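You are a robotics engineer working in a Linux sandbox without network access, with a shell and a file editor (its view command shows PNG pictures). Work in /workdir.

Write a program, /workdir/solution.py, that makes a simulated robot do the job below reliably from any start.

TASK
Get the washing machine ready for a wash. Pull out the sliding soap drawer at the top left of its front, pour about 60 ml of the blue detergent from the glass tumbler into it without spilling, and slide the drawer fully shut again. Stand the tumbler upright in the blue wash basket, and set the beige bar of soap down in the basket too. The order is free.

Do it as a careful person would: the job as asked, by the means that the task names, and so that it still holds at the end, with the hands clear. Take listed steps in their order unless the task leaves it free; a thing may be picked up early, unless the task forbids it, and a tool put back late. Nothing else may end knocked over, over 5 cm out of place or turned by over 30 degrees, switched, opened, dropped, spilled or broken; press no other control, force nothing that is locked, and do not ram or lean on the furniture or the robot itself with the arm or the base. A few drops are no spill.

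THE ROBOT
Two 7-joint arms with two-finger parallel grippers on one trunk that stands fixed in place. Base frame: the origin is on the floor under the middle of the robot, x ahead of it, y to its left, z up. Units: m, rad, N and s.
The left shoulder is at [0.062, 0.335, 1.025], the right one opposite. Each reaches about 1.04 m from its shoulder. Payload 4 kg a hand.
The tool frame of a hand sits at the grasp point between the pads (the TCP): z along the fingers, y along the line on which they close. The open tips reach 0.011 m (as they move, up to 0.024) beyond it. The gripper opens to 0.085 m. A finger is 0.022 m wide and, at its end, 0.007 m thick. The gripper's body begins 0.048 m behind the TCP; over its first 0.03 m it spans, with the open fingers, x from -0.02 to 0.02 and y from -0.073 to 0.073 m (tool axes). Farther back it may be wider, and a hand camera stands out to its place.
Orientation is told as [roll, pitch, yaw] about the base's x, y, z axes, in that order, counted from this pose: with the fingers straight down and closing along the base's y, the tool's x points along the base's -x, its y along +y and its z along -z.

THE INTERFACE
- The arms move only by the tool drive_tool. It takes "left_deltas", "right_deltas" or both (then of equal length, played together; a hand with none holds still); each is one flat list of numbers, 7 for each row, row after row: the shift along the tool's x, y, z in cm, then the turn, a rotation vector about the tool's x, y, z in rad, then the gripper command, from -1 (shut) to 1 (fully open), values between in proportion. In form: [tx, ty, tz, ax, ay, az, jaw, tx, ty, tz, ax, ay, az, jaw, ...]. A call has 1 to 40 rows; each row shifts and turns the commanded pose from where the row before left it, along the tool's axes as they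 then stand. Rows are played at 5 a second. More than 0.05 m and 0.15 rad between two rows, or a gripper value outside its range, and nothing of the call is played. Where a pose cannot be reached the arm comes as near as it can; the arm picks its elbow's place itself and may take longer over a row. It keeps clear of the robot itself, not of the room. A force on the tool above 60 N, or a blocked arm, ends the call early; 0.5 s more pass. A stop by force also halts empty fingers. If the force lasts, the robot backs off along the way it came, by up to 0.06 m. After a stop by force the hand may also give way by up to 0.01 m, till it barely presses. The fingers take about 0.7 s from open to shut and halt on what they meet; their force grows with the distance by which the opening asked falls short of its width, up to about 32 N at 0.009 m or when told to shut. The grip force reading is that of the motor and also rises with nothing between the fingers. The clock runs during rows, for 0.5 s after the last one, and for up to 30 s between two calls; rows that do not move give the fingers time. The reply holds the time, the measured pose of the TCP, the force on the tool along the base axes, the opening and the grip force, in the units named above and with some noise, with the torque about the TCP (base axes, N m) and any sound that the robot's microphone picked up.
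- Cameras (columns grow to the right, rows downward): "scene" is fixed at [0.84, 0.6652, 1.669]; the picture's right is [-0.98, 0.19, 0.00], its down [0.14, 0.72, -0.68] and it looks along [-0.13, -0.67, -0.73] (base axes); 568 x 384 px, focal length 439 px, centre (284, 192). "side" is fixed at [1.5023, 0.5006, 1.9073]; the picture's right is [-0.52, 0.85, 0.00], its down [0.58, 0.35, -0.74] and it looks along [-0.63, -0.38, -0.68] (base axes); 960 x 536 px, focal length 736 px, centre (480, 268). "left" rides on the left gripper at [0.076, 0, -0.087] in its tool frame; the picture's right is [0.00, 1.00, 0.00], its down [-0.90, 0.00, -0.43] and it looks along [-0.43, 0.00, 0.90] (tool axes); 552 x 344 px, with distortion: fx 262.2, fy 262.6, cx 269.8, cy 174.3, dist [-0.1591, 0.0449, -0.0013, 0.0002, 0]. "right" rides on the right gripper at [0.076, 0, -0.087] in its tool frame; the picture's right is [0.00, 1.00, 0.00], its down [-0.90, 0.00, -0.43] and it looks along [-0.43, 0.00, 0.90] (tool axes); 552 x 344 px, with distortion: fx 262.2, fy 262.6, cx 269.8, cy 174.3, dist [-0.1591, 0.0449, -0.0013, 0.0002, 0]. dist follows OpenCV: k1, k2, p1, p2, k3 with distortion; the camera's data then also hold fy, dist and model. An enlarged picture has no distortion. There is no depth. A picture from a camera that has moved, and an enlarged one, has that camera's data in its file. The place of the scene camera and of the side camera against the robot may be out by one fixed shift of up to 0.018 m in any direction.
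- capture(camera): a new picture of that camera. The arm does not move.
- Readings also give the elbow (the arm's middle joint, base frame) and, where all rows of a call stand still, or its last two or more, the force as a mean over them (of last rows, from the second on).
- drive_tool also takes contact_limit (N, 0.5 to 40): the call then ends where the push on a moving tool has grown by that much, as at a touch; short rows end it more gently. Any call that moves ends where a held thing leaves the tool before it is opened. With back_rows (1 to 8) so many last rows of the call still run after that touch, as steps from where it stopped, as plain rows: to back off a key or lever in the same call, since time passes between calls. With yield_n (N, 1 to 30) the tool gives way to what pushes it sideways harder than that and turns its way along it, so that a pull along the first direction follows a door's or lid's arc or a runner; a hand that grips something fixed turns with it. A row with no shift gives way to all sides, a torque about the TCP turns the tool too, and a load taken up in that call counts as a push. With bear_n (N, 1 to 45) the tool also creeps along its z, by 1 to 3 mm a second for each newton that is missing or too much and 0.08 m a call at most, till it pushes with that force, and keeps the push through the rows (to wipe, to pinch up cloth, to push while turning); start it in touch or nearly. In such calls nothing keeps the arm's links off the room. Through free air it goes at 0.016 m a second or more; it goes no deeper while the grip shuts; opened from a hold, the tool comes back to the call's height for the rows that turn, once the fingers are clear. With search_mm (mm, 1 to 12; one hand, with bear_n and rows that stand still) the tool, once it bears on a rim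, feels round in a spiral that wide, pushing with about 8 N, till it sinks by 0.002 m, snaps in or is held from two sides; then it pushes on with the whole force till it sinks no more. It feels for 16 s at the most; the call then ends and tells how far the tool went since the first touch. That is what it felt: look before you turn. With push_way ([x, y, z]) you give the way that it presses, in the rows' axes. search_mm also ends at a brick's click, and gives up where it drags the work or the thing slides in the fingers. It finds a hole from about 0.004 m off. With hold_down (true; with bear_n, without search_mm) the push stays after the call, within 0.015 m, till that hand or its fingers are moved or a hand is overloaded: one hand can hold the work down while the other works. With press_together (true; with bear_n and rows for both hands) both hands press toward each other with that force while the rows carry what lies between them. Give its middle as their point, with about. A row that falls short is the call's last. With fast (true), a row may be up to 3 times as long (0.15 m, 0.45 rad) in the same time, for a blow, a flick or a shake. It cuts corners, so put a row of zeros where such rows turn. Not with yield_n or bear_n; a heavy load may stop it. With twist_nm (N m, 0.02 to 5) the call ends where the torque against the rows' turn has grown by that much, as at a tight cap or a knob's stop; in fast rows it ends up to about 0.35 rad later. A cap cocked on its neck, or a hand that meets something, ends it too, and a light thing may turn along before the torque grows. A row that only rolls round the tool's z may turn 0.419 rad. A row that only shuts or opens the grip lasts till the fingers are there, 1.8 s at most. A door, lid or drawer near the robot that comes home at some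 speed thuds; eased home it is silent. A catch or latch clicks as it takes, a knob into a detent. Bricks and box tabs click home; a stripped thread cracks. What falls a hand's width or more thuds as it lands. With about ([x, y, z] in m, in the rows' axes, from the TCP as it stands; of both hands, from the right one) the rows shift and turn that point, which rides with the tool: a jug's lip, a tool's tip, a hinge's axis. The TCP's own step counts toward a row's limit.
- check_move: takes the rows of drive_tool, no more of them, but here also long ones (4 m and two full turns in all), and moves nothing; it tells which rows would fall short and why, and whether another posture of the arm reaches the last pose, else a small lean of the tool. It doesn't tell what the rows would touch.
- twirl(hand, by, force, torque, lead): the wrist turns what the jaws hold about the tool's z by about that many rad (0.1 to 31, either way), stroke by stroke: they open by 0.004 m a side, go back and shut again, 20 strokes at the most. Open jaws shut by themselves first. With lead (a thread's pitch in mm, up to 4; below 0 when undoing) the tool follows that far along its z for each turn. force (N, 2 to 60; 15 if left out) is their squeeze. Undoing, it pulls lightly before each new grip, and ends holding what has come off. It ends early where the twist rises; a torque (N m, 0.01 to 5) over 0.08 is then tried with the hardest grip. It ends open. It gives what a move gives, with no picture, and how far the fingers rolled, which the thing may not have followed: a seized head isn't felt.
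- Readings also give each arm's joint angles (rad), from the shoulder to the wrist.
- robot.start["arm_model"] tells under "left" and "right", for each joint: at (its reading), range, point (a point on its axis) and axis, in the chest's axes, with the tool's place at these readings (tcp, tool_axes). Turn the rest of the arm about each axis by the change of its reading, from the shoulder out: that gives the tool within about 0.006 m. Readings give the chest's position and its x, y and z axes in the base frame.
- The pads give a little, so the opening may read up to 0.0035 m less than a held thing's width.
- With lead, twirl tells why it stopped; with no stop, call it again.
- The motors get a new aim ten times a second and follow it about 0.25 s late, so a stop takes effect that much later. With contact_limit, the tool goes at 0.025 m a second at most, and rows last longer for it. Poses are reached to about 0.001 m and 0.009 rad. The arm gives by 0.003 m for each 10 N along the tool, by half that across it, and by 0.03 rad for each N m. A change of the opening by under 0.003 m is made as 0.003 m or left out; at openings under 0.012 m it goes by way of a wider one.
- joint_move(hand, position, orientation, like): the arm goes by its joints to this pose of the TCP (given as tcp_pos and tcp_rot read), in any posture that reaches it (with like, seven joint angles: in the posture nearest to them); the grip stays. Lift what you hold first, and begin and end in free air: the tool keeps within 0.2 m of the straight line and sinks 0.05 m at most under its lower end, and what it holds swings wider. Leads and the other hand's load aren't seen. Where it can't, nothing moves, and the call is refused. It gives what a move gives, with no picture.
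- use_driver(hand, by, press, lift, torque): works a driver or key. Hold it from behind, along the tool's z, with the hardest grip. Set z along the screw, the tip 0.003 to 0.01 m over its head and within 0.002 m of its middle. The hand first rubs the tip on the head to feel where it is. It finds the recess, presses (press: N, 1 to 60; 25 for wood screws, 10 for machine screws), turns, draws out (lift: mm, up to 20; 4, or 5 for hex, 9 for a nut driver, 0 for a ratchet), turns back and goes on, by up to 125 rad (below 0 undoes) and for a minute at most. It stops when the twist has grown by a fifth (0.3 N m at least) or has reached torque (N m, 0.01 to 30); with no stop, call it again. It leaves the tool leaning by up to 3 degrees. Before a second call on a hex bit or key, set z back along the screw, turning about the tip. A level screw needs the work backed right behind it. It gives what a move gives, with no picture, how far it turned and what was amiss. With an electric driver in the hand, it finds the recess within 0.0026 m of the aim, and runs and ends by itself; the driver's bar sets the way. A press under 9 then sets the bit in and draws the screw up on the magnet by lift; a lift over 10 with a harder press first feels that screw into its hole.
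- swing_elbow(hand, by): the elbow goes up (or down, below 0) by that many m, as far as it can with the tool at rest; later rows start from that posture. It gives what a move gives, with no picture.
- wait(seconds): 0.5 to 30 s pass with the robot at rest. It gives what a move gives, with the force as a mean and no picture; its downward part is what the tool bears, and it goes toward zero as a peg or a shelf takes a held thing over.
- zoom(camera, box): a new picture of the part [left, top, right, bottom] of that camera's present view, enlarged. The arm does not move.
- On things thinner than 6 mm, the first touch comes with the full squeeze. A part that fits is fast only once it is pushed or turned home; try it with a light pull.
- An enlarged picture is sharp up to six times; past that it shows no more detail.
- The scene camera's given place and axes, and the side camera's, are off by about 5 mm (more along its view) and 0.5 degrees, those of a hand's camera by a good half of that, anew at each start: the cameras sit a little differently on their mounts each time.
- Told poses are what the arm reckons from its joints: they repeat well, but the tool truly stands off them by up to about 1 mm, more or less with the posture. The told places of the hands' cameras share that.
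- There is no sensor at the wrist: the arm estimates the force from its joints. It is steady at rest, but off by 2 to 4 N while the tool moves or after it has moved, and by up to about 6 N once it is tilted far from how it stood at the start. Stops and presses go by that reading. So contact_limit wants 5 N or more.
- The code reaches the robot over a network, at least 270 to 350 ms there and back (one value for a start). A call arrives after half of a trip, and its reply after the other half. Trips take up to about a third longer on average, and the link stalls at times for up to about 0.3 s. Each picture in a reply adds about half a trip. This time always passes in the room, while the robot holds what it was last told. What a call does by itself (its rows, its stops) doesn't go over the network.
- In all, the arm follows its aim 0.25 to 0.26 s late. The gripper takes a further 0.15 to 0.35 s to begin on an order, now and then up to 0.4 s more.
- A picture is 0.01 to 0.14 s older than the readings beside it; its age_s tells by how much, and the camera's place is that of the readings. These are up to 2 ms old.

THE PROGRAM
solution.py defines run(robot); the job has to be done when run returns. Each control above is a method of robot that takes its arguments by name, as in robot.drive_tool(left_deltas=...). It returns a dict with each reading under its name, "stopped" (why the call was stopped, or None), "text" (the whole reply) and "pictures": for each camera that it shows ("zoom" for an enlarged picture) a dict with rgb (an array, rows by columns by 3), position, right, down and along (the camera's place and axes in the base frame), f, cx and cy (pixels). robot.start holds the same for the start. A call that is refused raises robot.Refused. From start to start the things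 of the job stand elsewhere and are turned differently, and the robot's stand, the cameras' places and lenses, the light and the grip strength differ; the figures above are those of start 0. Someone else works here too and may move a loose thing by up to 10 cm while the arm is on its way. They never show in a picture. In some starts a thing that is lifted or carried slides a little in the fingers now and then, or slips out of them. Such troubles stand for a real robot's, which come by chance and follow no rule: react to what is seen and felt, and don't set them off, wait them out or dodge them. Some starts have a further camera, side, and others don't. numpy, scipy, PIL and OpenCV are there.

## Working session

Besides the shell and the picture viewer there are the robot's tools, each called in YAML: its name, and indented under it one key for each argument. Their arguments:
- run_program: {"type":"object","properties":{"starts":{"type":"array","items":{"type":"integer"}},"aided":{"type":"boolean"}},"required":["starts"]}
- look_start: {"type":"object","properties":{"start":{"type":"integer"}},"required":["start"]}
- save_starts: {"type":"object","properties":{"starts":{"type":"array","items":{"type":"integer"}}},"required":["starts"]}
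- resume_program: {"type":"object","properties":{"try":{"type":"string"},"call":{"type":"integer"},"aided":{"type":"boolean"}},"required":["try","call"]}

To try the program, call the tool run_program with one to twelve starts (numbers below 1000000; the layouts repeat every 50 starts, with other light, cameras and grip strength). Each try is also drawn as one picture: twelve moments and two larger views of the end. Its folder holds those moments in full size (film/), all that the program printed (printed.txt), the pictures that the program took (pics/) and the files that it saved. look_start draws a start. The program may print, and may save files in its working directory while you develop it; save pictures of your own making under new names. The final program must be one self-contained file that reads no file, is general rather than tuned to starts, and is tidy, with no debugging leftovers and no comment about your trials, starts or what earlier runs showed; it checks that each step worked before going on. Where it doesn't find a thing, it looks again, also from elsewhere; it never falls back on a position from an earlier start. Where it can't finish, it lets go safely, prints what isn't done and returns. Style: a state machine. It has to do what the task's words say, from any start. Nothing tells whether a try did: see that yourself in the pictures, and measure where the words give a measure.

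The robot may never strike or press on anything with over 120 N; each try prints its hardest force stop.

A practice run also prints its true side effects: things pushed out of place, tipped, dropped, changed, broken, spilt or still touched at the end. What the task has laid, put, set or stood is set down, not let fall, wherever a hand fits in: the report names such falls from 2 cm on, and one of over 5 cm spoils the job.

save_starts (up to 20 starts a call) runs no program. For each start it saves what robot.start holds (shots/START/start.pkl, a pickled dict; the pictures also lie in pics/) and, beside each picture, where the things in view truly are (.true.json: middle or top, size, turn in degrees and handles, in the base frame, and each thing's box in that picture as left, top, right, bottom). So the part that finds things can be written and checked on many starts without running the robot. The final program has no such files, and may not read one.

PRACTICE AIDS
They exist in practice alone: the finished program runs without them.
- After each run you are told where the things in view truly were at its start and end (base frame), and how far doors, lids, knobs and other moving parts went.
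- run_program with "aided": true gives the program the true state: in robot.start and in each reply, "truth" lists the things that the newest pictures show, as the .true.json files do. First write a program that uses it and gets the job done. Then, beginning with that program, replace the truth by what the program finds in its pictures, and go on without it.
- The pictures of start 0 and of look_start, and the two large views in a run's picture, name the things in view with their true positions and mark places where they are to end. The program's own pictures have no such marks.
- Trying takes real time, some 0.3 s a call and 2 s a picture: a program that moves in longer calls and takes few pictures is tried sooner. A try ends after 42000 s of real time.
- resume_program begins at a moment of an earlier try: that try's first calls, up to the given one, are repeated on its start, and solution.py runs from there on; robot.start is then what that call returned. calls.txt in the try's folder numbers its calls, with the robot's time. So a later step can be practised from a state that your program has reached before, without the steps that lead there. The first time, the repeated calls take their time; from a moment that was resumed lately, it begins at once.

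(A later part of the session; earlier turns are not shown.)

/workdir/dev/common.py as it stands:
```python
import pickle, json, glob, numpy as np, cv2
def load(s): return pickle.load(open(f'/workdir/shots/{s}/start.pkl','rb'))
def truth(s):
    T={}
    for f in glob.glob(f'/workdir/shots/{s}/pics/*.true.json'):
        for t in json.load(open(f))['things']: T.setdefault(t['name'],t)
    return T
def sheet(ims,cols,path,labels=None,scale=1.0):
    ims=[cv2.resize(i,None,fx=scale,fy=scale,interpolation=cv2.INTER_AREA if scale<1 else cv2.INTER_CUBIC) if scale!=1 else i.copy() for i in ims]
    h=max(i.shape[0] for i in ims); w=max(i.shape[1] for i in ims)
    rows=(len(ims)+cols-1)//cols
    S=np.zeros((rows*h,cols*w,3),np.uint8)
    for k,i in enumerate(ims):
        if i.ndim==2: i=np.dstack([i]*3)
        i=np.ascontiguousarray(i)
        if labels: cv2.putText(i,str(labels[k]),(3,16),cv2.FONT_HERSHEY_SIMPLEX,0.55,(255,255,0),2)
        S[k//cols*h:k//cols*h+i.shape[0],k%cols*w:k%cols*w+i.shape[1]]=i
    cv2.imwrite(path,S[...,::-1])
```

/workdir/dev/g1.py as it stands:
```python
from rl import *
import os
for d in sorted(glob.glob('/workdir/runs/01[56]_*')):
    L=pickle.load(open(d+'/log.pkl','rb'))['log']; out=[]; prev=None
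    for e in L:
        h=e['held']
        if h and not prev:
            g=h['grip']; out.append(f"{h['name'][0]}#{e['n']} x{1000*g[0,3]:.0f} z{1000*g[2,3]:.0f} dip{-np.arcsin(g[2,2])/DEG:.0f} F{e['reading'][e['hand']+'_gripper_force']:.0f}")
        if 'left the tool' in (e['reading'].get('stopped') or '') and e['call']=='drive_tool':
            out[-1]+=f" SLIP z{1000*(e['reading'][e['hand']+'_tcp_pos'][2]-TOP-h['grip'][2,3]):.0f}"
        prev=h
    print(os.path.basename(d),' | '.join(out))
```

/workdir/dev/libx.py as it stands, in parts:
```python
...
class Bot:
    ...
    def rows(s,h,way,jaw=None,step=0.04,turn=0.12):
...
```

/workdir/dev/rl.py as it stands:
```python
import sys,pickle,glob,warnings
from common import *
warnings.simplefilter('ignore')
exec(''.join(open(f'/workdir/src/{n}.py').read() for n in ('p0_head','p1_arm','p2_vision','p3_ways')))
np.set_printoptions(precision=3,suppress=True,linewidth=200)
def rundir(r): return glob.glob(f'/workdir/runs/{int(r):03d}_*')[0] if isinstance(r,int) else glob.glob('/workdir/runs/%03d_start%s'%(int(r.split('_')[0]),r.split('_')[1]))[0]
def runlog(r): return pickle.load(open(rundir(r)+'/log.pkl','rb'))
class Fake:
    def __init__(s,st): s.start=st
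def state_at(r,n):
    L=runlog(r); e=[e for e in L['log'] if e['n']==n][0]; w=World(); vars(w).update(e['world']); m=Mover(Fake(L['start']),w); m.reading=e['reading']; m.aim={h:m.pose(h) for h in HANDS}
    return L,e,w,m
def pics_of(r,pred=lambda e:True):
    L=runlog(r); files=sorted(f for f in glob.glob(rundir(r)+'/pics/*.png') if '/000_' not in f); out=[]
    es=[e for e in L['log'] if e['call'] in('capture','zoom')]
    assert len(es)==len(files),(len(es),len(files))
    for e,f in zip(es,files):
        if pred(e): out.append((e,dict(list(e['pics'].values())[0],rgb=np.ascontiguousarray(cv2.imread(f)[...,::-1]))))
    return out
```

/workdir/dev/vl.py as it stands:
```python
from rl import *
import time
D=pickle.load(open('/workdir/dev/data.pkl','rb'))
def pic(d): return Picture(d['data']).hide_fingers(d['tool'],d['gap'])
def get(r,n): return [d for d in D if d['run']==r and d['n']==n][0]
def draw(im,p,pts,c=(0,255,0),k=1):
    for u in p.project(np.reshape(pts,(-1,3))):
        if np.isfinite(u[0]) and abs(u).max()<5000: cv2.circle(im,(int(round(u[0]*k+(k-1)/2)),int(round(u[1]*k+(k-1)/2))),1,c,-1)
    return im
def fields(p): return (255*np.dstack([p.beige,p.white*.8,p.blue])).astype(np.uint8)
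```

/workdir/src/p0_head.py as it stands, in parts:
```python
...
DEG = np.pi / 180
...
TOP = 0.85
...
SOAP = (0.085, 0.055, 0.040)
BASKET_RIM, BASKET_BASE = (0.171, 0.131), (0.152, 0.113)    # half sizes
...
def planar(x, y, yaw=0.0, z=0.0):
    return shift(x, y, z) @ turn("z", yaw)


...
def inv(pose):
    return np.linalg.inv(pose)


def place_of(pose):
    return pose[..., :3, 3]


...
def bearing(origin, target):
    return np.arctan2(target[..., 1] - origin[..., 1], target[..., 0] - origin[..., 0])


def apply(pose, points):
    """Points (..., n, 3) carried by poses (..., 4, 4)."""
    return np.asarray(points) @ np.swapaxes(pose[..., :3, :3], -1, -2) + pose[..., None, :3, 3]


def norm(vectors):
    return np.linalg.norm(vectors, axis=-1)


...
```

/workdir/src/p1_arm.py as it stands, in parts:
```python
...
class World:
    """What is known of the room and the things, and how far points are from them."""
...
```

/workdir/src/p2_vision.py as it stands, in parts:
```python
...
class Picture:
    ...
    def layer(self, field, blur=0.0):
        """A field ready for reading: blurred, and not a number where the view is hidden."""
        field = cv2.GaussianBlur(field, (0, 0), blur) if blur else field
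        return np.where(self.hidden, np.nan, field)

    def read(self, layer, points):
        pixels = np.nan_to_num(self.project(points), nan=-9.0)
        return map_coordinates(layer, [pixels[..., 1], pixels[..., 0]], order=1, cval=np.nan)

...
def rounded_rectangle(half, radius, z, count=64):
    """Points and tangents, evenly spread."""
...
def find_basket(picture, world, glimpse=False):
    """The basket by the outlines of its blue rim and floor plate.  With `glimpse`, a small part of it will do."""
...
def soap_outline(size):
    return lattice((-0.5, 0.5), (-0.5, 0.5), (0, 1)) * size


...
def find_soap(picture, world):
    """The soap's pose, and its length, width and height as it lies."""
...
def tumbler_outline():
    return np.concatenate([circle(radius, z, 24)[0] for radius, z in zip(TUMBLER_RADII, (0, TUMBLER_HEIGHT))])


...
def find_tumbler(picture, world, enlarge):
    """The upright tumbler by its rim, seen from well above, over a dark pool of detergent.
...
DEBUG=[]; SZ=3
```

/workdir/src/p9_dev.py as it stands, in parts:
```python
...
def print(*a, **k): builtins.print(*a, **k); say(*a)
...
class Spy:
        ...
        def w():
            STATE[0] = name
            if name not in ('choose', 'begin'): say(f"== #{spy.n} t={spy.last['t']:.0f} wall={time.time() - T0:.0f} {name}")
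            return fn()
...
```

run_program:
  starts: [52,54,57,59,61,63,65,66,67,68]

```text
start 52: the program ran to its end; ended at 401 s after 166 calls; force stops 0; side effects: none; picture: runs/018_start52/film.png
truly, at the start (base frame, m): washing machine soap drawer middle [0.836, 0.133, 0.77], slid to 0.0 (shut 0.0, open 0.2); detergent tumbler middle [0.834, 0.091, 0.895], turned 151.0 degrees; wash basket middle [0.829, -0.245, 0.905], turned 23.0 degrees; laundry soap middle [0.587, -0.11, 0.87], turned 136.0 degrees; washing machine start button middle [0.466, -0.119, 0.76], slid to -0.0 (shut 0.0, open 0.002)
truly, at the end (base frame, m): washing machine soap drawer middle [0.836, 0.133, 0.77], slid to -0.0 (shut 0.0, open 0.2); detergent tumbler middle [0.915, -0.224, 0.899], turned 114.0 degrees; wash basket middle [0.83, -0.245, 0.905], turned 23.0 degrees; laundry soap middle [0.812, -0.286, 0.874], turned 155.0 degrees; pepper roaster lid middle [0.323, -0.662, 0.938], turned to -0.0 degrees (shut 0.0, open 100.0); pepper roaster dial middle [0.228, -0.567, 0.838], turned to 0.0 degrees (shut 0.0, open 180.0); pepper roaster middle [0.345, -0.684, 0.861], turned -135.0 degrees; red pepper middle [0.434, -0.366, 0.815], turned -135.0 degrees
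truly, parts that move: washing machine soap drawer slides from 0 (shut) to 200 (open) mm: 0 at the start, 0 to 170.1 on the way, -0 at the end; washing machine start button slides from 0 (shut) to 2 (open) mm: -0 at the start, -0 to -0 on the way, -0 at the end; pepper roaster lid turns from 0 (shut) to 100 (open) degrees: -0 at the start, -0 to -0 on the way, -0 at the end; pepper roaster dial turns from 0 (shut) to 180 (open) degrees: 0 at the start, 0 to 0 on the way, 0 at the end; washing machine program dial turns from 0 (shut) to 315 (open) degrees: -0 at the start, -0 to -0 on the way, -0 at the end; washing machine power button slides from 0 (shut) to 2 (open) mm: -0 at the start, -0 to -0 on the way, -0 at the end; washing machine door turns from 0 (shut) to 130 (open) degrees: 0 at the start, 0 to 0 on the way, 0 at the end
   #33 t=76 stop: stopped in row 6 (right hand): the held thing left the tool; the comma F=[3.9, -0.5, 1.8]
take_for_basket: the soap has slipped from the fingers
94 ml in the tumbler, 0 ml poured
31 ml in the tumbler, 63 ml poured
== end #166 t=401 wall=2744

start 54: the program ran to its end; ended at 357 s after 144 calls; force stops 0; side effects: none; picture: runs/018_start54/film.png
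truly, at the start (base frame, m): washing machine soap drawer middle [0.836, 0.134, 0.77], slid to 0.0 (shut 0.0, open 0.2); detergent tumbler middle [0.86, 0.091, 0.895], turned 17.0 degrees; wash basket middle [0.985, -0.181, 0.905], turned 38.0 degrees; laundry soap middle [0.575, -0.115, 0.87], turned -101.0 degrees; washing machine start button middle [0.466, -0.119, 0.76], slid to -0.0 (shut 0.0, open 0.002); red pepper middle [0.434, -0.366, 0.815], turned -135.0 degrees
truly, at the end (base frame, m): washing machine soap drawer middle [0.836, 0.134, 0.77], slid to -0.0 (shut 0.0, open 0.2); detergent tumbler middle [1.023, -0.154, 0.899], turned -27.0 degrees; wash basket middle [0.985, -0.181, 0.905], turned 38.0 degrees; laundry soap middle [0.994, -0.228, 0.874], turned 165.0 degrees; pepper roaster lid middle [0.323, -0.662, 0.938], turned to -0.0 degrees (shut 0.0, open 100.0); pepper roaster dial middle [0.228, -0.567, 0.838], turned to 0.0 degrees (shut 0.0, open 180.0); pepper roaster middle [0.345, -0.684, 0.861], turned -135.0 degrees; red pepper middle [0.434, -0.366, 0.815], turned -135.0 degrees
truly, parts that move: washing machine soap drawer slides from 0 (shut) to 200 (open) mm: 0 at the start, 0 to 168.9 on the way, -0 at the end; washing machine start button slides from 0 (shut) to 2 (open) mm: -0 at the start, -0 to -0 on the way, -0 at the end; pepper roaster lid turns from 0 (shut) to 100 (open) degrees: -0 at the start, -0 to -0 on the way, -0 at the end; pepper roaster dial turns from 0 (shut) to 180 (open) degrees: 0 at the start, 0 to 0 on the way, 0 at the end; washing machine program dial turns from 0 (shut) to 315 (open) degrees: -0 at the start, -0 to -0 on the way, -0 at the end; washing machine power button slides from 0 (shut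) to 2 (open) mm: -0 at the start, -0 to -0 on the way, -0 at the end; washing machine door turns from 0 (shut) to 130 (open) degrees: 0 at the start, 0 to 0 on the way, 0 at the end
120 ml in the tumbler, 0 ml poured
59 ml in the tumbler, 61 ml poured
== end #144 t=357 wall=2653

start 57: the program ran to its end; ended at 406 s after 167 calls; force stops 0; side effects: none; picture: runs/018_start57/film.png
truly, at the start (base frame, m): washing machine soap drawer middle [0.685, -0.497, 0.77], slid to 0.0 (shut 0.0, open 0.2); detergent tumbler middle [0.661, -0.556, 0.895], turned 55.0 degrees; wash basket middle [0.622, -0.821, 0.905], turned 0.0 degrees; laundry soap middle [0.337, -0.47, 0.87], turned -90.0 degrees
truly, at the end (base frame, m): washing machine soap drawer middle [0.685, -0.497, 0.77], slid to -0.0 (shut 0.0, open 0.2); detergent tumbler middle [0.601, -0.876, 0.899], turned 63.0 degrees; wash basket middle [0.622, -0.821, 0.905], turned 0.0 degrees; laundry soap middle [0.607, -0.794, 0.874], turned -170.0 degrees; pepper roaster lid middle [-0.24, -0.696, 0.938], turned to -0.0 degrees (shut 0.0, open 100.0); red pepper middle [0.048, -0.566, 0.815], turned 180.0 degrees; pepper roaster dial middle [-0.24, -0.562, 0.838], turned to 0.0 degrees (shut 0.0, open 180.0); pepper roaster middle [-0.24, -0.728, 0.861], turned 180.0 degrees; red pepper middle [0.048, -0.786, 0.815], turned 180.0 degrees
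truly, parts that move: washing machine soap drawer slides from 0 (shut) to 200 (open) mm: 0 at the start, 0 to 169.5 on the way, -0 at the end; washing machine power button slides from 0 (shut) to 2 (open) mm: -0 at the start, -0 to -0 on the way, -0 at the end; washing machine program dial turns from 0 (shut) to 315 (open) degrees: -0 at the start, -0 to -0 on the way, -0 at the end; pepper roaster lid turns from 0 (shut) to 100 (open) degrees: -0 at the start, -0 to -0 on the way, -0 at the end; pepper roaster dial turns from 0 (shut) to 180 (open) degrees: 0 at the start, 0 to 0 on the way, 0 at the end; washing machine start button slides from 0 (shut) to 2 (open) mm: -0 at the start, -0 to -0 on the way, -0 at the end; washing machine door turns from 0 (shut) to 130 (open) degrees: 0 at the start, 0 to 0 on the way, 0 at the end; boiler tap turns from 0 (shut) to 90 (open) degrees: 0 at the start, 0 to 0 on the way, 0 at the end
119 ml in the tumbler, 0 ml poured
63 ml in the tumbler, 56 ml poured
== end #167 t=406 wall=2747

start 59: the program ran to its end; ended at 367 s after 147 calls; force stops 0; side effects: none; picture: runs/018_start59/film.png
truly, at the start (base frame, m): washing machine soap drawer middle [0.872, 0.098, 0.77], slid to 0.0 (shut 0.0, open 0.2); detergent tumbler middle [0.923, 0.08, 0.895], turned 92.0 degrees; wash basket middle [0.838, -0.35, 0.905], turned -116.0 degrees; laundry soap middle [0.602, -0.139, 0.87], turned -95.0 degrees; red pepper middle [0.47, -0.401, 0.815], turned -135.0 degrees; washing machine start button middle [0.501, -0.154, 0.76], slid to -0.0 (shut 0.0, open 0.002); washing machine power button middle [0.575, -0.08, 0.76], slid to -0.0 (shut 0.0, open 0.002)
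truly, at the end (base frame, m): washing machine soap drawer middle [0.872, 0.098, 0.77], slid to -0.0 (shut 0.0, open 0.2); detergent tumbler middle [0.894, -0.291, 0.899], turned 81.0 degrees; wash basket middle [0.838, -0.35, 0.905], turned -116.0 degrees; laundry soap middle [0.833, -0.436, 0.874], turned 125.0 degrees; pepper roaster lid middle [0.358, -0.697, 0.938], turned to -0.0 degrees (shut 0.0, open 100.0); pepper roaster dial middle [0.263, -0.602, 0.838], turned to 0.0 degrees (shut 0.0, open 180.0); pepper roaster middle [0.381, -0.72, 0.861], turned -135.0 degrees; red pepper middle [0.47, -0.401, 0.815], turned -135.0 degrees
truly, parts that move: washing machine soap drawer slides from 0 (shut) to 200 (open) mm: 0 at the start, 0 to 168.7 on the way, -0 at the end; washing machine start button slides from 0 (shut) to 2 (open) mm: -0 at the start, -0 to -0 on the way, -0 at the end; washing machine power button slides from 0 (shut) to 2 (open) mm: -0 at the start, -0 to -0 on the way, -0 at the end; pepper roaster lid turns from 0 (shut) to 100 (open) degrees: -0 at the start, -0 to -0 on the way, -0 at the end; pepper roaster dial turns from 0 (shut) to 180 (open) degrees: 0 at the start, 0 to 0 on the way, 0 at the end; washing machine program dial turns from 0 (shut) to 315 (open) degrees: -0 at the start, -0 to -0 on the way, -0 at the end; washing machine door turns from 0 (shut) to 130 (open) degrees: 0 at the start, 0 to 0 on the way, 0 at the end
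119 ml in the tumbler, 0 ml poured
62 ml in the tumbler, 57 ml poured
== end #147 t=367 wall=2369

start 61: the program ran to its end; ended at 448 s after 192 calls; force stops 0; side effects: none; picture: runs/018_start61/film.png
truly, at the start (base frame, m): washing machine soap drawer middle [0.836, 0.133, 0.77], slid to 0.0 (shut 0.0, open 0.2); detergent tumbler middle [0.864, 0.122, 0.895], turned -44.0 degrees; wash basket middle [0.955, -0.11, 0.905], turned 39.0 degrees; laundry soap middle [0.59, -0.131, 0.87], turned 103.0 degrees
truly, at the end (base frame, m): washing machine soap drawer middle [0.836, 0.133, 0.77], slid to 0.0 (shut 0.0, open 0.2); detergent tumbler middle [0.994, -0.084, 0.899], turned -60.0 degrees; wash basket middle [0.955, -0.109, 0.905], turned 39.0 degrees; laundry soap middle [0.932, -0.151, 0.874], turned -16.0 degrees; pepper roaster lid middle [0.323, -0.662, 0.938], turned to -0.0 degrees (shut 0.0, open 100.0); pepper roaster dial middle [0.228, -0.567, 0.838], turned to 0.0 degrees (shut 0.0, open 180.0); pepper roaster middle [0.345, -0.684, 0.861], turned -135.0 degrees; red pepper middle [0.434, -0.366, 0.815], turned -135.0 degrees
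truly, parts that move: washing machine soap drawer slides from 0 (shut) to 200 (open) mm: 0 at the start, 0 to 168.9 on the way, 0 at the end; pepper roaster lid turns from 0 (shut) to 100 (open) degrees: -0 at the start, -0 to -0 on the way, -0 at the end; pepper roaster dial turns from 0 (shut) to 180 (open) degrees: 0 at the start, 0 to 0 on the way, 0 at the end; washing machine program dial turns from 0 (shut) to 315 (open) degrees: -0 at the start, -0 to -0 on the way, -0 at the end; washing machine door turns from 0 (shut) to 130 (open) degrees: 0 at the start, 0 to 0 on the way, 0 at the end
99 ml in the tumbler, 0 ml poured
48 ml in the tumbler, 51 ml poured
42 ml in the tumbler, 57 ml poured
== end #192 t=448 wall=3110

start 63: the program ran to its end; ended at 417 s after 176 calls; force stops 0; side effects: none; picture: runs/018_start63/film.png
truly, at the start (base frame, m): washing machine soap drawer middle [0.836, 0.134, 0.77], slid to 0.0 (shut 0.0, open 0.2); detergent tumbler middle [0.885, 0.078, 0.895], turned -132.0 degrees; wash basket middle [0.864, -0.27, 0.905], turned -132.0 degrees; laundry soap middle [0.598, -0.125, 0.87], turned -32.0 degrees; washing machine program dial middle [0.644, 0.071, 0.776], turned to -0.0 degrees (shut 0.0, open 315.0); red pepper middle [0.434, -0.366, 0.815], turned -135.0 degrees; washing machine power button middle [0.54, -0.045, 0.76], slid to -0.0 (shut 0.0, open 0.002); washing machine start button middle [0.466, -0.119, 0.76], slid to -0.0 (shut 0.0, open 0.002)
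truly, at the end (base frame, m): washing machine soap drawer middle [0.836, 0.134, 0.77], slid to -0.0 (shut 0.0, open 0.2); detergent tumbler middle [0.948, -0.237, 0.899], turned -145.0 degrees; wash basket middle [0.865, -0.269, 0.905], turned -132.0 degrees; laundry soap middle [0.857, -0.298, 0.874], turned 5.0 degrees; pepper roaster lid middle [0.323, -0.662, 0.938], turned to -0.0 degrees (shut 0.0, open 100.0); pepper roaster dial middle [0.228, -0.567, 0.838], turned to 0.0 degrees (shut 0.0, open 180.0); pepper roaster middle [0.345, -0.684, 0.861], turned -135.0 degrees; red pepper middle [0.434, -0.366, 0.815], turned -135.0 degrees
truly, parts that move: washing machine soap drawer slides from 0 (shut) to 200 (open) mm: 0 at the start, 0 to 169.7 on the way, -0 at the end; washing machine program dial turns from 0 (shut) to 315 (open) degrees: -0 at the start, -0 to -0 on the way, -0 at the end; washing machine power button slides from 0 (shut) to 2 (open) mm: -0 at the start, -0 to -0 on the way, -0 at the end; washing machine start button slides from 0 (shut) to 2 (open) mm: -0 at the start, -0 to -0 on the way, -0 at the end; pepper roaster lid turns from 0 (shut) to 100 (open) degrees: -0 at the start, -0 to -0 on the way, -0 at the end; pepper roaster dial turns from 0 (shut) to 180 (open) degrees: 0 at the start, 0 to 0 on the way, 0 at the end; washing machine door turns from 0 (shut) to 130 (open) degrees: 0 at the start, 0 to 0 on the way, 0 at the end
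92 ml in the tumbler, 0 ml poured
31 ml in the tumbler, 61 ml poured
take_for_basket: the tumbler has slid in the fingers
== end #176 t=416 wall=2837

start 65: the program ran to its end; ended at 356 s after 151 calls; force stops 0; side effects: none; picture: runs/018_start65/film.png
truly, at the start (base frame, m): washing machine soap drawer middle [0.836, 0.133, 0.77], slid to 0.0 (shut 0.0, open 0.2); detergent tumbler middle [0.845, 0.081, 0.895], turned -108.0 degrees; wash basket middle [0.85, -0.312, 0.905], turned -120.0 degrees; laundry soap middle [0.584, -0.081, 0.87], turned -30.0 degrees
truly, at the end (base frame, m): washing machine soap drawer middle [0.836, 0.133, 0.77], slid to -0.0 (shut 0.0, open 0.2); detergent tumbler middle [0.934, -0.258, 0.899], turned -134.0 degrees; wash basket middle [0.851, -0.312, 0.905], turned -120.0 degrees; laundry soap middle [0.865, -0.356, 0.874], turned -15.0 degrees; pepper roaster lid middle [0.323, -0.662, 0.938], turned to -0.0 degrees (shut 0.0, open 100.0); pepper roaster dial middle [0.228, -0.567, 0.838], turned to 0.0 degrees (shut 0.0, open 180.0); pepper roaster middle [0.345, -0.684, 0.861], turned -135.0 degrees; red pepper middle [0.434, -0.366, 0.815], turned -135.0 degrees
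truly, parts that move: washing machine soap drawer slides from 0 (shut) to 200 (open) mm: 0 at the start, 0 to 169.1 on the way, -0 at the end; pepper roaster lid turns from 0 (shut) to 100 (open) degrees: -0 at the start, -0 to -0 on the way, -0 at the end; pepper roaster dial turns from 0 (shut) to 180 (open) degrees: 0 at the start, 0 to 0 on the way, 0 at the end; washing machine program dial turns from 0 (shut) to 315 (open) degrees: -0 at the start, -0 to -0 on the way, -0 at the end; washing machine door turns from 0 (shut) to 130 (open) degrees: 0 at the start, 0 to 0 on the way, 0 at the end
111 ml in the tumbler, 0 ml poured
53 ml in the tumbler, 58 ml poured
== end #151 t=356 wall=2495

start 66: the program ran to its end; ended at 385 s after 160 calls; force stops 0; side effects: none; picture: runs/018_start66/film.png
truly, at the start (base frame, m): washing machine soap drawer middle [0.836, 0.134, 0.77], slid to 0.0 (shut 0.0, open 0.2); detergent tumbler middle [0.897, 0.105, 0.895], turned -32.0 degrees; wash basket middle [0.972, -0.105, 0.905], turned -137.0 degrees; laundry soap middle [0.611, -0.127, 0.87], turned 78.0 degrees; washing machine start button middle [0.466, -0.119, 0.76], slid to -0.0 (shut 0.0, open 0.002); red pepper middle [0.434, -0.366, 0.815], turned -135.0 degrees
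truly, at the end (base frame, m): washing machine soap drawer middle [0.836, 0.134, 0.77], slid to -0.0 (shut 0.0, open 0.2); detergent tumbler middle [0.99, -0.167, 0.899], turned -68.0 degrees; wash basket middle [0.972, -0.105, 0.905], turned -137.0 degrees; laundry soap middle [0.988, -0.094, 0.874], turned 16.0 degrees; pepper roaster lid middle [0.323, -0.662, 0.938], turned to -0.0 degrees (shut 0.0, open 100.0); pepper roaster dial middle [0.228, -0.567, 0.838], turned to 0.0 degrees (shut 0.0, open 180.0); pepper roaster middle [0.345, -0.684, 0.861], turned -135.0 degrees; red pepper middle [0.434, -0.366, 0.815], turned -135.0 degrees
truly, parts that move: washing machine soap drawer slides from 0 (shut) to 200 (open) mm: 0 at the start, 0 to 170.9 on the way, -0 at the end; washing machine start button slides from 0 (shut) to 2 (open) mm: -0 at the start, -0 to -0 on the way, -0 at the end; pepper roaster lid turns from 0 (shut) to 100 (open) degrees: -0 at the start, -0 to -0 on the way, -0 at the end; pepper roaster dial turns from 0 (shut) to 180 (open) degrees: 0 at the start, 0 to 0 on the way, 0 at the end; washing machine program dial turns from 0 (shut) to 315 (open) degrees: -0 at the start, -0 to -0 on the way, -0 at the end; washing machine door turns from 0 (shut) to 130 (open) degrees: 0 at the start, 0 to 0 on the way, 0 at the end; boiler tap turns from 0 (shut) to 90 (open) degrees: 0 at the start, 0 to 0 on the way, 0 at the end; linen cupboard left door turns from 0 (shut) to 100 (open) degrees: 0 at the start, 0 to 0 on the way, 0 at the end
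93 ml in the tumbler, 0 ml poured
31 ml in the tumbler, 61 ml poured
== end #160 t=385 wall=2741

start 67: the program ran to its end; ended at 372 s after 148 calls; force stops 0; side effects: none; picture: runs/018_start67/film.png
truly, at the start (base frame, m): washing machine soap drawer middle [0.836, 0.133, 0.77], slid to 0.0 (shut 0.0, open 0.2); detergent tumbler middle [0.859, 0.097, 0.895], turned 10.0 degrees; wash basket middle [0.784, -0.244, 0.905], turned -56.0 degrees; laundry soap middle [0.558, -0.108, 0.87], turned 99.0 degrees; red pepper middle [0.434, -0.366, 0.815], turned -135.0 degrees; washing machine start button middle [0.466, -0.119, 0.76], slid to -0.0 (shut 0.0, open 0.002); washing machine power button middle [0.54, -0.045, 0.76], slid to -0.0 (shut 0.0, open 0.002)
truly, at the end (base frame, m): washing machine soap drawer middle [0.836, 0.133, 0.77], slid to -0.0 (shut 0.0, open 0.2); detergent tumbler middle [0.869, -0.296, 0.899], turned -11.0 degrees; wash basket middle [0.784, -0.244, 0.905], turned -56.0 degrees; laundry soap middle [0.726, -0.212, 0.874], turned 175.0 degrees; pepper roaster lid middle [0.323, -0.662, 0.938], turned to -0.0 degrees (shut 0.0, open 100.0); pepper roaster dial middle [0.228, -0.567, 0.838], turned to 0.0 degrees (shut 0.0, open 180.0); pepper roaster middle [0.345, -0.684, 0.861], turned -135.0 degrees; red pepper middle [0.434, -0.366, 0.815], turned -135.0 degrees
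truly, parts that move: washing machine soap drawer slides from 0 (shut) to 200 (open) mm: 0 at the start, 0 to 169.1 on the way, -0 at the end; washing machine start button slides from 0 (shut) to 2 (open) mm: -0 at the start, -0 to -0 on the way, -0 at the end; washing machine power button slides from 0 (shut) to 2 (open) mm: -0 at the start, -0 to -0 on the way, -0 at the end; pepper roaster lid turns from 0 (shut) to 100 (open) degrees: -0 at the start, -0 to -0 on the way, -0 at the end; pepper roaster dial turns from 0 (shut) to 180 (open) degrees: 0 at the start, 0 to 0 on the way, 0 at the end; washing machine program dial turns from 0 (shut) to 315 (open) degrees: -0 at the start, -0 to -0 on the way, -0 at the end; washing machine door turns from 0 (shut) to 130 (open) degrees: 0 at the start, 0 to 0 on the way, 0 at the end
114 ml in the tumbler, 0 ml poured
53 ml in the tumbler, 61 ml poured
== end #148 t=371 wall=2643

start 68: the program ran to its end; ended at 343 s after 143 calls; force stops 0; side effects: none; picture: runs/018_start68/film.png
truly, at the start (base frame, m): washing machine soap drawer middle [0.836, 0.133, 0.77], slid to 0.0 (shut 0.0, open 0.2); detergent tumbler middle [0.858, 0.123, 0.895], turned 86.0 degrees; wash basket middle [0.979, -0.071, 0.905], turned 38.0 degrees; laundry soap middle [0.594, -0.109, 0.87], turned 45.0 degrees; washing machine start button middle [0.466, -0.119, 0.76], slid to -0.0 (shut 0.0, open 0.002); washing machine power button middle [0.54, -0.045, 0.76], slid to -0.0 (shut 0.0, open 0.002); red pepper middle [0.434, -0.366, 0.815], turned -135.0 degrees
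truly, at the end (base frame, m): washing machine soap drawer middle [0.836, 0.133, 0.77], slid to -0.0 (shut 0.0, open 0.2); detergent tumbler middle [0.993, -0.134, 0.899], turned 80.0 degrees; wash basket middle [0.979, -0.071, 0.905], turned 38.0 degrees; laundry soap middle [0.958, -0.067, 0.874], turned 25.0 degrees; pepper roaster lid middle [0.323, -0.662, 0.938], turned to -0.0 degrees (shut 0.0, open 100.0); pepper roaster dial middle [0.228, -0.567, 0.838], turned to 0.0 degrees (shut 0.0, open 180.0); pepper roaster middle [0.345, -0.684, 0.861], turned -135.0 degrees; extractor switch middle [0.456, -0.908, 1.29], turned to 0.0 degrees (shut 0.0, open 90.0); red pepper middle [0.434, -0.366, 0.815], turned -135.0 degrees
truly, parts that move: washing machine soap drawer slides from 0 (shut) to 200 (open) mm: 0 at the start, 0 to 169.6 on the way, -0 at the end; washing machine start button slides from 0 (shut) to 2 (open) mm: -0 at the start, -0 to -0 on the way, -0 at the end; washing machine power button slides from 0 (shut) to 2 (open) mm: -0 at the start, -0 to -0 on the way, -0 at the end; pepper roaster lid turns from 0 (shut) to 100 (open) degrees: -0 at the start, -0 to -0 on the way, -0 at the end; extractor switch turns from 0 (shut) to 90 (open) degrees: 0 at the start, 0 to 0 on the way, 0 at the end; pepper roaster dial turns from 0 (shut) to 180 (open) degrees: 0 at the start, 0 to 0 on the way, 0 at the end; washing machine program dial turns from 0 (shut) to 315 (open) degrees: -0 at the start, -0 to -0 on the way, -0 at the end; washing machine door turns from 0 (shut) to 130 (open) degrees: 0 at the start, 0 to 0 on the way, 0 at the end
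122 ml in the tumbler, 0 ml poured
65 ml in the tumbler, 58 ml poured
== end #143 t=343 wall=2478
```

```bash
cd /workdir/dev; python - <<'E'
from rl import *
L=runlog('14_7')
for e in L['log'][::-1]:
    if e['truth']:
        ts=[t for t in e['truth'] if 'tumbler' in t['name'] or 'drawer' in t['name']]
        if ts: print(e['n'],str(ts)[:700]); break
print([t for t in truth(0).values() if 'tumbler' in t['name']])
E
sed -n '/== .* take_to_pour/,/== .* shut_drawer/p' ../runs/018_start61/detail.txt | grep -v "tumbler \[\|basket" | cut -c1-100 | head -24; grep -B8 -A2 "has slid" ../runs/018_start63/detail.txt | cut -c1-120
```

```text
38 [{'name': 'washing machine soap drawer', 'centre': [0.685, -0.497, 0.77], 'handles': [[0.69, -0.392, 0.751]], 'moves': 'slides', 'axis': [0.0, 1.0, 0.0], 'now': 0.0, 'shut_open': [0.0, 0.2]}, {'name': 'detergent tumbler', 'centre': [0.661, -0.556, 0.895], 'size': [0.064, 0.061, 0.09], 'yaw': 55.0, 'tilt': 0, 'foot_top_z': [0.85, 0.94]}]
[{'name': 'detergent tumbler', 'centre': [0.883, 0.043, 0.895], 'size': [0.064, 0.061, 0.09], 'yaw': 148.0, 'tilt': 0, 'foot_top_z': [0.85, 0.94], 'box': [410, 375, 449, 435]}]
== #64 t=160 wall=320 take_to_pour
   plan left cost 0.3 hd 15 dip 20
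99 ml in the tumbler, 0 ml poured
   #82 in hand [-3. -1.  2.] [0.49 0.  ] gap 0.0597 F 23
   #84 in hand [ 1. -0. -1.] [0.43 0.  ] gap 0.0597 F 22
   #86 in hand [ 1. -0. -1.] [0.46 0.  ] gap 0.0597 F 22
== #86 t=191 wall=386 pour
   plan left cost 0.0 hd 23 dip 57
   #88 in hand [ 1.  0. -0.] [0.55 0.  ] gap 0.0597 F 22
   #90 in hand [1. 0. 1.] [0.74 0.  ] gap 0.0597 F 23
   #92 in hand [1. 0. 1.] [0.63 0.  ] gap 0.0597 F 23
   #94 in hand [ 1.  0. -0.] [0.39 0.  ] gap 0.0597 F 23
   #97 in hand [ 2. -1. -0.] [0.52 0.  ] gap 0.0597 F 22
== #100 t=237 wall=1416 gauge
   #101 in hand [ 2.  0. -1.] [0.69 0.  ] gap 0.0589 F 21
   plan left cost 0.4 hd 0 dip 20
   plan right cost 0.7 hd 60 dip 32
   #103 in hand [ 1. -0.  2.] [0.55 0.07] gap 0.0585 F 20
48 ml in the tumbler, 51 ml poured
== #109 t=256 wall=1471 take_to_pour
   plan left cost 0.2 hd 0 dip 20
   #121 in hand [-4. -1.  4.] [0.34 0.  ] gap 0.0573 F 23
   #123 in hand [ 0. -0. -2.] [0.37 0.  ] gap 0.0573 F 22
   #125 in hand [ 0. -0. -1.] [0.4 0. ] gap 0.0573 F 23
   #123 tumbler [ 0.726 -0.027] 0 moved 3 [ 0.93  0.   -6.12]
   #123 basket [ 0.871 -0.265] 49 moved 8 [42. 59. 87. -6.]
   #125 tumbler [ 0.726 -0.027] 0 moved 0 [ 0.95  0.   -5.88]
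   #127 tumbler [ 0.726 -0.027] 0 moved 0 [ 0.99  0.   -5.75]
   #130 in hand [-4. -3.  4.] [1. 0.] gap 0.0612 F 30
   #132 in hand [ 0. -0. -0.] [1. 0.] gap 0.0612 F 30
   #134 in hand [-9.  0.  6.] [1.   0.35] gap 0.0624 F 30
   #136 t=325 stop: stopped in row 21 (right hand): the force on the tool changed by as mu F=[0.3, -0.2, -0.7]
take_for_basket: the tumbler has slid in the fingers
== #137 t=327 wall=2581 recover
== #139 t=330 wall=2591 find_things
```

View /workdir/runs/018_start61/film.png

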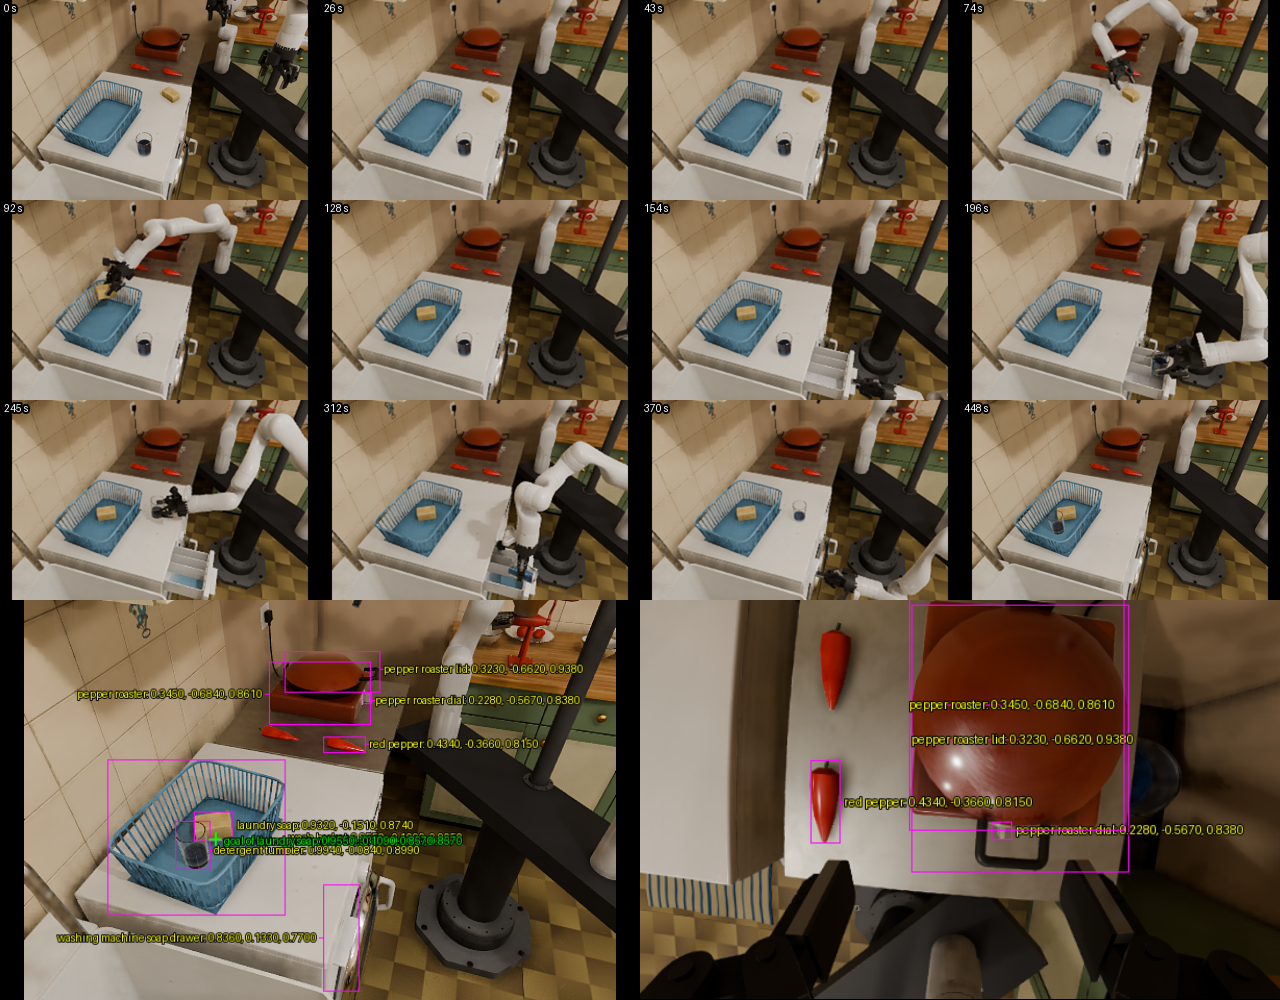

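```bash
cd /workdir; for r in runs/018_*; do echo "$r side=$(ls $r/pics | grep -c 000_side.png) views=$(grep -c 'find_machine ' $r/detail.txt) none=$(grep -c ' none' $r/detail.txt) maxcost=$(grep -o 'cost [0-9.]*' $r/detail.txt | sort -k2 -n | tail -1) $(grep '^== #' $r/detail.txt | awk '{printf "%s ", substr($5,1,6)}')"; done; cd dev; sed -i 's/01\[56\]_/018_/' g1.py; python g1.py; cd ..; grep -h " none" runs/018_*/detail.txt | awk '{print $2}' | sort | uniq -c; grep -h "in hand None" runs/018_*/detail.txt | wc -l; grep -h "touch" runs/018_*/detail.txt | awk '{printf "%s:%s ",$2,$5}'
```

```text
runs/018_start52 side=1 views=1 none=9 maxcost=cost 2.5 survey measur find_t take_f recove find_t take_f stow open_d take_t pour gauge shut_d take_f stow finish 
runs/018_start54 side=1 views=1 none=5 maxcost=cost 2.9 survey measur find_t take_f stow open_d take_t pour gauge shut_d take_f stow finish 
runs/018_start57 side=1 views=1 none=6 maxcost=cost 1.5 survey measur find_t take_f stow open_d take_t pour gauge shut_d take_f stow finish 
runs/018_start59 side=1 views=1 none=7 maxcost=cost 2.6 survey measur find_t take_f stow open_d take_t pour gauge shut_d take_f stow finish 
runs/018_start61 side=1 views=1 none=3 maxcost=cost 1.7 survey measur find_t take_f stow open_d take_t pour gauge take_t pour gauge shut_d take_f stow finish 
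runs/018_start63 side=1 views=1 none=6 maxcost=cost 1.8 survey measur find_t take_f stow open_d take_t pour gauge shut_d take_f recove find_t take_f stow finish 
runs/018_start65 side=1 views=1 none=6 maxcost=cost 1.5 survey measur find_t take_f stow open_d take_t pour gauge shut_d take_f stow finish 
runs/018_start66 side=1 views=1 none=5 maxcost=cost 3.0 survey measur find_t take_f stow open_d take_t pour gauge shut_d take_f stow finish 
runs/018_start67 side=1 views=1 none=7 maxcost=cost 2.1 survey measur find_t take_f stow open_d take_t pour gauge shut_d take_f stow finish 
runs/018_start68 side=1 views=1 none=4 maxcost=cost 5.3 survey measur find_t take_f stow open_d take_t pour gauge shut_d take_f stow finish 
018_start52 s#30 x-0 z30 dip45 F10 SLIP z86 | s#51 x-0 z30 dip45 F10 | t#94 x-5 z54 dip20 F37 | t#145 x-4 z57 dip27 F36
018_start54 s#30 x-0 z30 dip38 F11 | t#75 x-5 z54 dip20 F29 | t#126 x-4 z57 dip27 F29
018_start57 s#27 x0 z30 dip55 F10 | t#86 x-5 z54 dip20 F41 | t#142 x-4 z66 dip32 F40
018_start59 s#30 x-0 z30 dip45 F13 | t#74 x-5 z54 dip20 F38 | t#124 x-4 z57 dip27 F38
018_start61 s#31 x0 z30 dip45 F8 | t#82 x-5 z54 dip20 F23 | t#121 x-5 z54 dip20 F23 | t#175 x-4 z66 dip32 F23
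018_start63 s#30 x0 z30 dip45 F9 | t#79 x-5 z54 dip20 F30 | t#130 x-4 z66 dip32 F30 | t#152 x-4 z66 dip32 F30
018_start65 s#32 x0 z30 dip55 F8 | t#76 x-5 z54 dip20 F22 | t#127 x-4 z66 dip32 F22
018_start66 s#42 x0 z30 dip38 F12 | t#89 x-5 z54 dip20 F35 | t#142 x-4 z66 dip32 F35
018_start67 s#32 x-0 z30 dip75 F8 | t#74 x-5 z54 dip20 F23 | t#124 x-4 z66 dip32 F23
018_start68 s#31 x-0 z38 dip45 F11 | t#78 x-5 z54 dip20 F31 | t#128 x-4 z66 dip32 F31
     41 basket
      1 soap
     16 tumbler
1
True:-0.0004 True:0.0001 True:-0.0036 True:0.0001 True:-0.0003 True:0.0001 True:-0.0016 True:-0.0000 True:-0.0059 True:0.0003 True:0.0026 True:0.0001 True:-0.0024 True:0.0001 True:-0.0016 True:-0.0001 True:-0.0009 True:0.0002 True:-0.0039 True:-0.0000 
```

```bash
cd /workdir; sed -n 6,34p runs/018_start61/detail.txt | cut -c1-110; echo; sed -n 6,44p runs/018_start57/detail.txt | cut -c1-110
```

```text
== #6 t=21 wall=36 measure_machine
   plan left cost 1.6 hd 0 dip 70
   #10 find_machine [0.772 0.212] -45.2 [ 1.2   1.14  0.81 -2.62]
== #10 t=32 wall=52 find_things
   #11 basket none [27. 33. 92.  4.]
   #11 soap [ 0.592 -0.129] 104 moved 0 [0.55 0.55 0.33]
   #12 tumbler [0.867 0.124] 0 moved 0 [ 0.81  0.    0.23 -2.63]
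   plan right cost 0.4 hd 45 dip 35
   #20 basket [ 0.953 -0.11 ] 38 moved 0 [ 66. 100.  73.   7.]
== #20 t=52 wall=92 take_for_basket
   plan right cost 1.5 hd 149 dip 45
   #23 soap [ 0.593 -0.133] 103 moved 5 [0.81 0.43 0.49]
   #23 basket none [ 18.   9. 100.  -3.]
   #24 tumbler none [0.21 0.2  0.22 0.5 ]
   #26 soap [ 0.593 -0.134] 103 moved 1 [0.81 0.5  0.73]
   #28 soap [ 0.594 -0.135] 103 moved 2 [0.8  0.44 0.75]
   #31 in hand [2. 2. 2.] [0.64] gap 0.0526 F 8
   #33 in hand [-1.  1.  1.] [0.64] gap 0.0526 F 8
   #35 in hand [-0. -0.  3.] [0.55] gap 0.0526 F 9
== #35 t=85 wall=160 stow
   plan right cost 0.7 hd 40 dip 45
   #37 in hand [-4.  0.  3.] [0.8] gap 0.0526 F 8
   #38 basket [ 0.951 -0.11 ] 39 moved 5 [57. 61. 98.  8.]
   plan right cost 0.6 hd 30 dip 45
   #40 in hand [-1. -1. -0.] [0.81] gap 0.0526 F 9
   #41 basket [ 0.951 -0.109] 39 moved 1 [58. 62. 99.  9.]
   #43 t=108 stop: stopped in row 16 (right hand): the force on the tool changed by as mu F=[6.0, -0.8, 4.2]
   #46 soap [ 0.928 -0.15 ] -16 moved 2 [0.9  0.59 0.68]
== #46 t=112 wall=228 open_drawer

== #7 t=21 wall=41 measure_machine
   plan right cost 0.5 hd 0 dip 70
   #11 find_machine [ 0.685 -0.391] -89.6 [  1.15   1.18   0.9  -10.  ]
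== #11 t=33 wall=58 find_things
   #12 basket none [ 22.   2. 100.  -7.]
   #12 soap [ 0.337 -0.469] 90 moved 0 [0.62 0.72 0.4 ]
   #13 tumbler none [ 0.18  0.    0.12 -5.13]
   plan right cost 0.5 hd 30 dip 35
   #15 basket [ 0.625 -0.833] -179 moved 0 [ 47. 100.  50.  -9.]
   #16 tumbler [ 0.658 -0.561] 0 moved 0 [ 0.82  0.    0.28 -7.25]
== #16 t=41 wall=81 take_for_basket
   plan right cost 1.5 hd 180 dip 55
   #20 soap [ 0.338 -0.469] 90 moved 2 [0.7  0.57 0.75]
   #20 basket none [3. 0. 0. 1.]
   #20 tumbler none [-0.04  0.   -1.25]
   #22 soap [ 0.335 -0.47 ] 90 moved 3 [0.61 0.42 0.75]
   #24 soap [ 0.339 -0.468] 90 moved 4 [0.57 0.41 0.64]
   #27 in hand [-12.   1.  19.] [0.7] gap 0.0520 F 10
   #29 in hand [-0. -0.  1.] [0.69] gap 0.0520 F 10
   #31 in hand [-1.  1.  1.] [0.59] gap 0.0520 F 10
== #31 t=77 wall=148 stow
   plan right cost 0.0 hd 100 dip 55
   #33 in hand [-2.  0.  2.] [0.84] gap 0.0520 F 10
   #34 basket [ 0.624 -0.822] -180 moved 11 [57. 59. 89. -7.]
   plan right cost 0.0 hd 100 dip 55
   #36 in hand [-2.  0.  2.] [0.83] gap 0.0520 F 10
   #37 basket [ 0.624 -0.823] -179 moved 3 [55. 56. 86. -8.]
   #39 t=101 stop: stopped in row 14 (right hand): the force on the tool changed by as mu F=[-1.2, 1.1, 1.1]
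   #42 soap [ 0.611 -0.793] 10 moved 2 [0.64 0.44 0.7 ]
== #42 t=105 wall=221 open_drawer
   plan left cost 0.6 hd 36 dip -0
   #56 t=143 stop: stopped in row 13 (left hand): the force on the tool changed by as muc F=[-0.4, 3.6, -3.5]
   touch True tips at -0.0003
== #63 t=162 wall=327 take_to_pour
   plan right cost 0.3 hd 15 dip 20
   #74 tumbler [ 0.66  -0.562] 0 moved 2 [ 0.63  0.    0.37 -7.5 ]
   #74 basket [ 0.619 -0.832] -180 moved 12 [ 54. 100.  73.  -6.]
   #76 tumbler [ 0.66  -0.562] 0 moved 0 [ 0.63  0.    0.38 -7.38]
119 ml in the tumbler, 0 ml poured
```

```bash
cd /workdir/dev; python cache2.py 18_52 18_54 18_57 18_59 18_61 18_63 18_65 18_66 18_67 18_68 >/dev/null; for r in ../runs/01[56]_*; do ls $r/pics | grep -c 000_side.png; done | tr '\n' ' '; ls ../shots/*/pics/*side.png | wc -l; ls ../shots | wc -l; cat > e1.py <<'E'
"""errors of the three finders against the true start places, for pictures before the thing was first touched"""
from vl import *
N={'basket':'wash basket','soap':'laundry soap','tumbler':'detergent tumbler'}
what=sys.argv[1]; rows=[]; touched=set()
for d in D:
    if not d['run'].startswith(('15','16','18')): continue
    if d['held'] and d['held']['name']==what: touched.add(d['run'])
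    if d['run'] in touched or d['call']!='capture' or d['state']=='measure_machine' or d['held']: continue
    T=truth(int(d['run'].split('_')[1])%50).get(N[what])
    if T is None: continue
    t=planar(*T['centre'][:2],T['yaw']*DEG,TOP); w=World(); vars(w).update(d['world']); p=pic(d); DEBUG.clear()
    pts=apply(t,{'soap':soap_outline(SOAP),'tumbler':tumbler_outline()[24:],'basket':rounded_rectangle(BASKET_RIM,.05,.11)[0]}[what])
    if np.isfinite(p.read(p.layer(p.light),pts)).mean()<.7: continue
    size=SOAP
    if what=='soap': w.soap_size=SOAP; m,size=find_soap(p,w,*([True] if len(sys.argv)>2 else []))
    elif what=='tumbler': m=find_tumbler(p,w,lambda p,x:p)
    else: m=find_basket(p,w)
    dist=norm(place_of(t)-place_of(p.pose))
    if m is None or size!=SOAP: print(d['run'],d['n'],'miss',round(dist,2),size,DEBUG[-1].round(2) if DEBUG else ''); continue
    e=place_of(inv(planar(*place_of(t)[:2],bearing(place_of(p.pose),place_of(t))))@m)[:2]*1000
    if norm(e)>25: continue
    rows.append([dist,*e,*DEBUG[-1][:4]])
R=np.array([r[:6] for r in rows])
for name,k in (('near',R[:,0]<.3),('far',R[:,0]>=.3)):
    if k.any(): print(what,name,k.sum(),'mean',R[k,1:3].mean(0).round(1),'sd',R[k,1:3].std(0).round(1),'max',abs(R[k,1:3]).max(0).round(),'scores',np.sort(R[k,3])[:5].round(2),'margin',np.sort(R[k,3]-R[k,4:6].max(1))[:5].round(2))
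E
export OMP_NUM_THREADS=1; (python e1.py soap > p1.txt 2>&1 & python e1.py tumbler > p2.txt 2>&1; python e1.py basket >> p2.txt 2>&1; wait); cat p1.txt; grep -v miss p2.txt; grep -c miss p2.txt
```

```text
1 1 1 1 1 1 1 1 1 1 1 1 1 1 50
50
16_60 19 miss 0.48 (0.085, 0.055, 0.04) [0.35 0.31 0.27]
16_62 18 miss 0.48 (0.085, 0.055, 0.04) [0.42 0.3  0.36]
18_54 21 miss 0.28 (0.085, 0.055, 0.04) [0.46 0.22 0.29]
18_63 19 miss 0.49 (0.085, 0.055, 0.04) [0.26 0.23 0.23]
soap near 68 mean [-0.1  0.5] sd [3.1 2.2] max [10.  6.] scores [0.57 0.61 0.63 0.64 0.67] margin [-0.14 -0.13 -0.07 -0.05 -0.02]
soap far 25 mean [ 0.7 -0.3] sd [3.6 2.7] max [10.  8.] scores [0.53 0.6  0.6  0.62 0.62] margin [0.01 0.03 0.04 0.04 0.06]
tumbler near 56 mean [-0.8  0.4] sd [2.7 2. ] max [6. 4.] scores [0.31 0.33 0.37 0.37 0.37] margin [-2.17 -1.98 -1.92 -1.81 -1.71]
tumbler far 26 mean [0.1 0.1] sd [5.2 2.1] max [12.  5.] scores [0.31 0.36 0.37 0.37 0.38] margin [-7.48 -1.89 -1.82 -1.66 -1.12]
basket far 118 mean [2.5 0.3] sd [3.2 3.3] max [11.  8.] scores [40. 42. 42. 44. 45.] margin [-60. -58. -53. -53. -53.]
33
```

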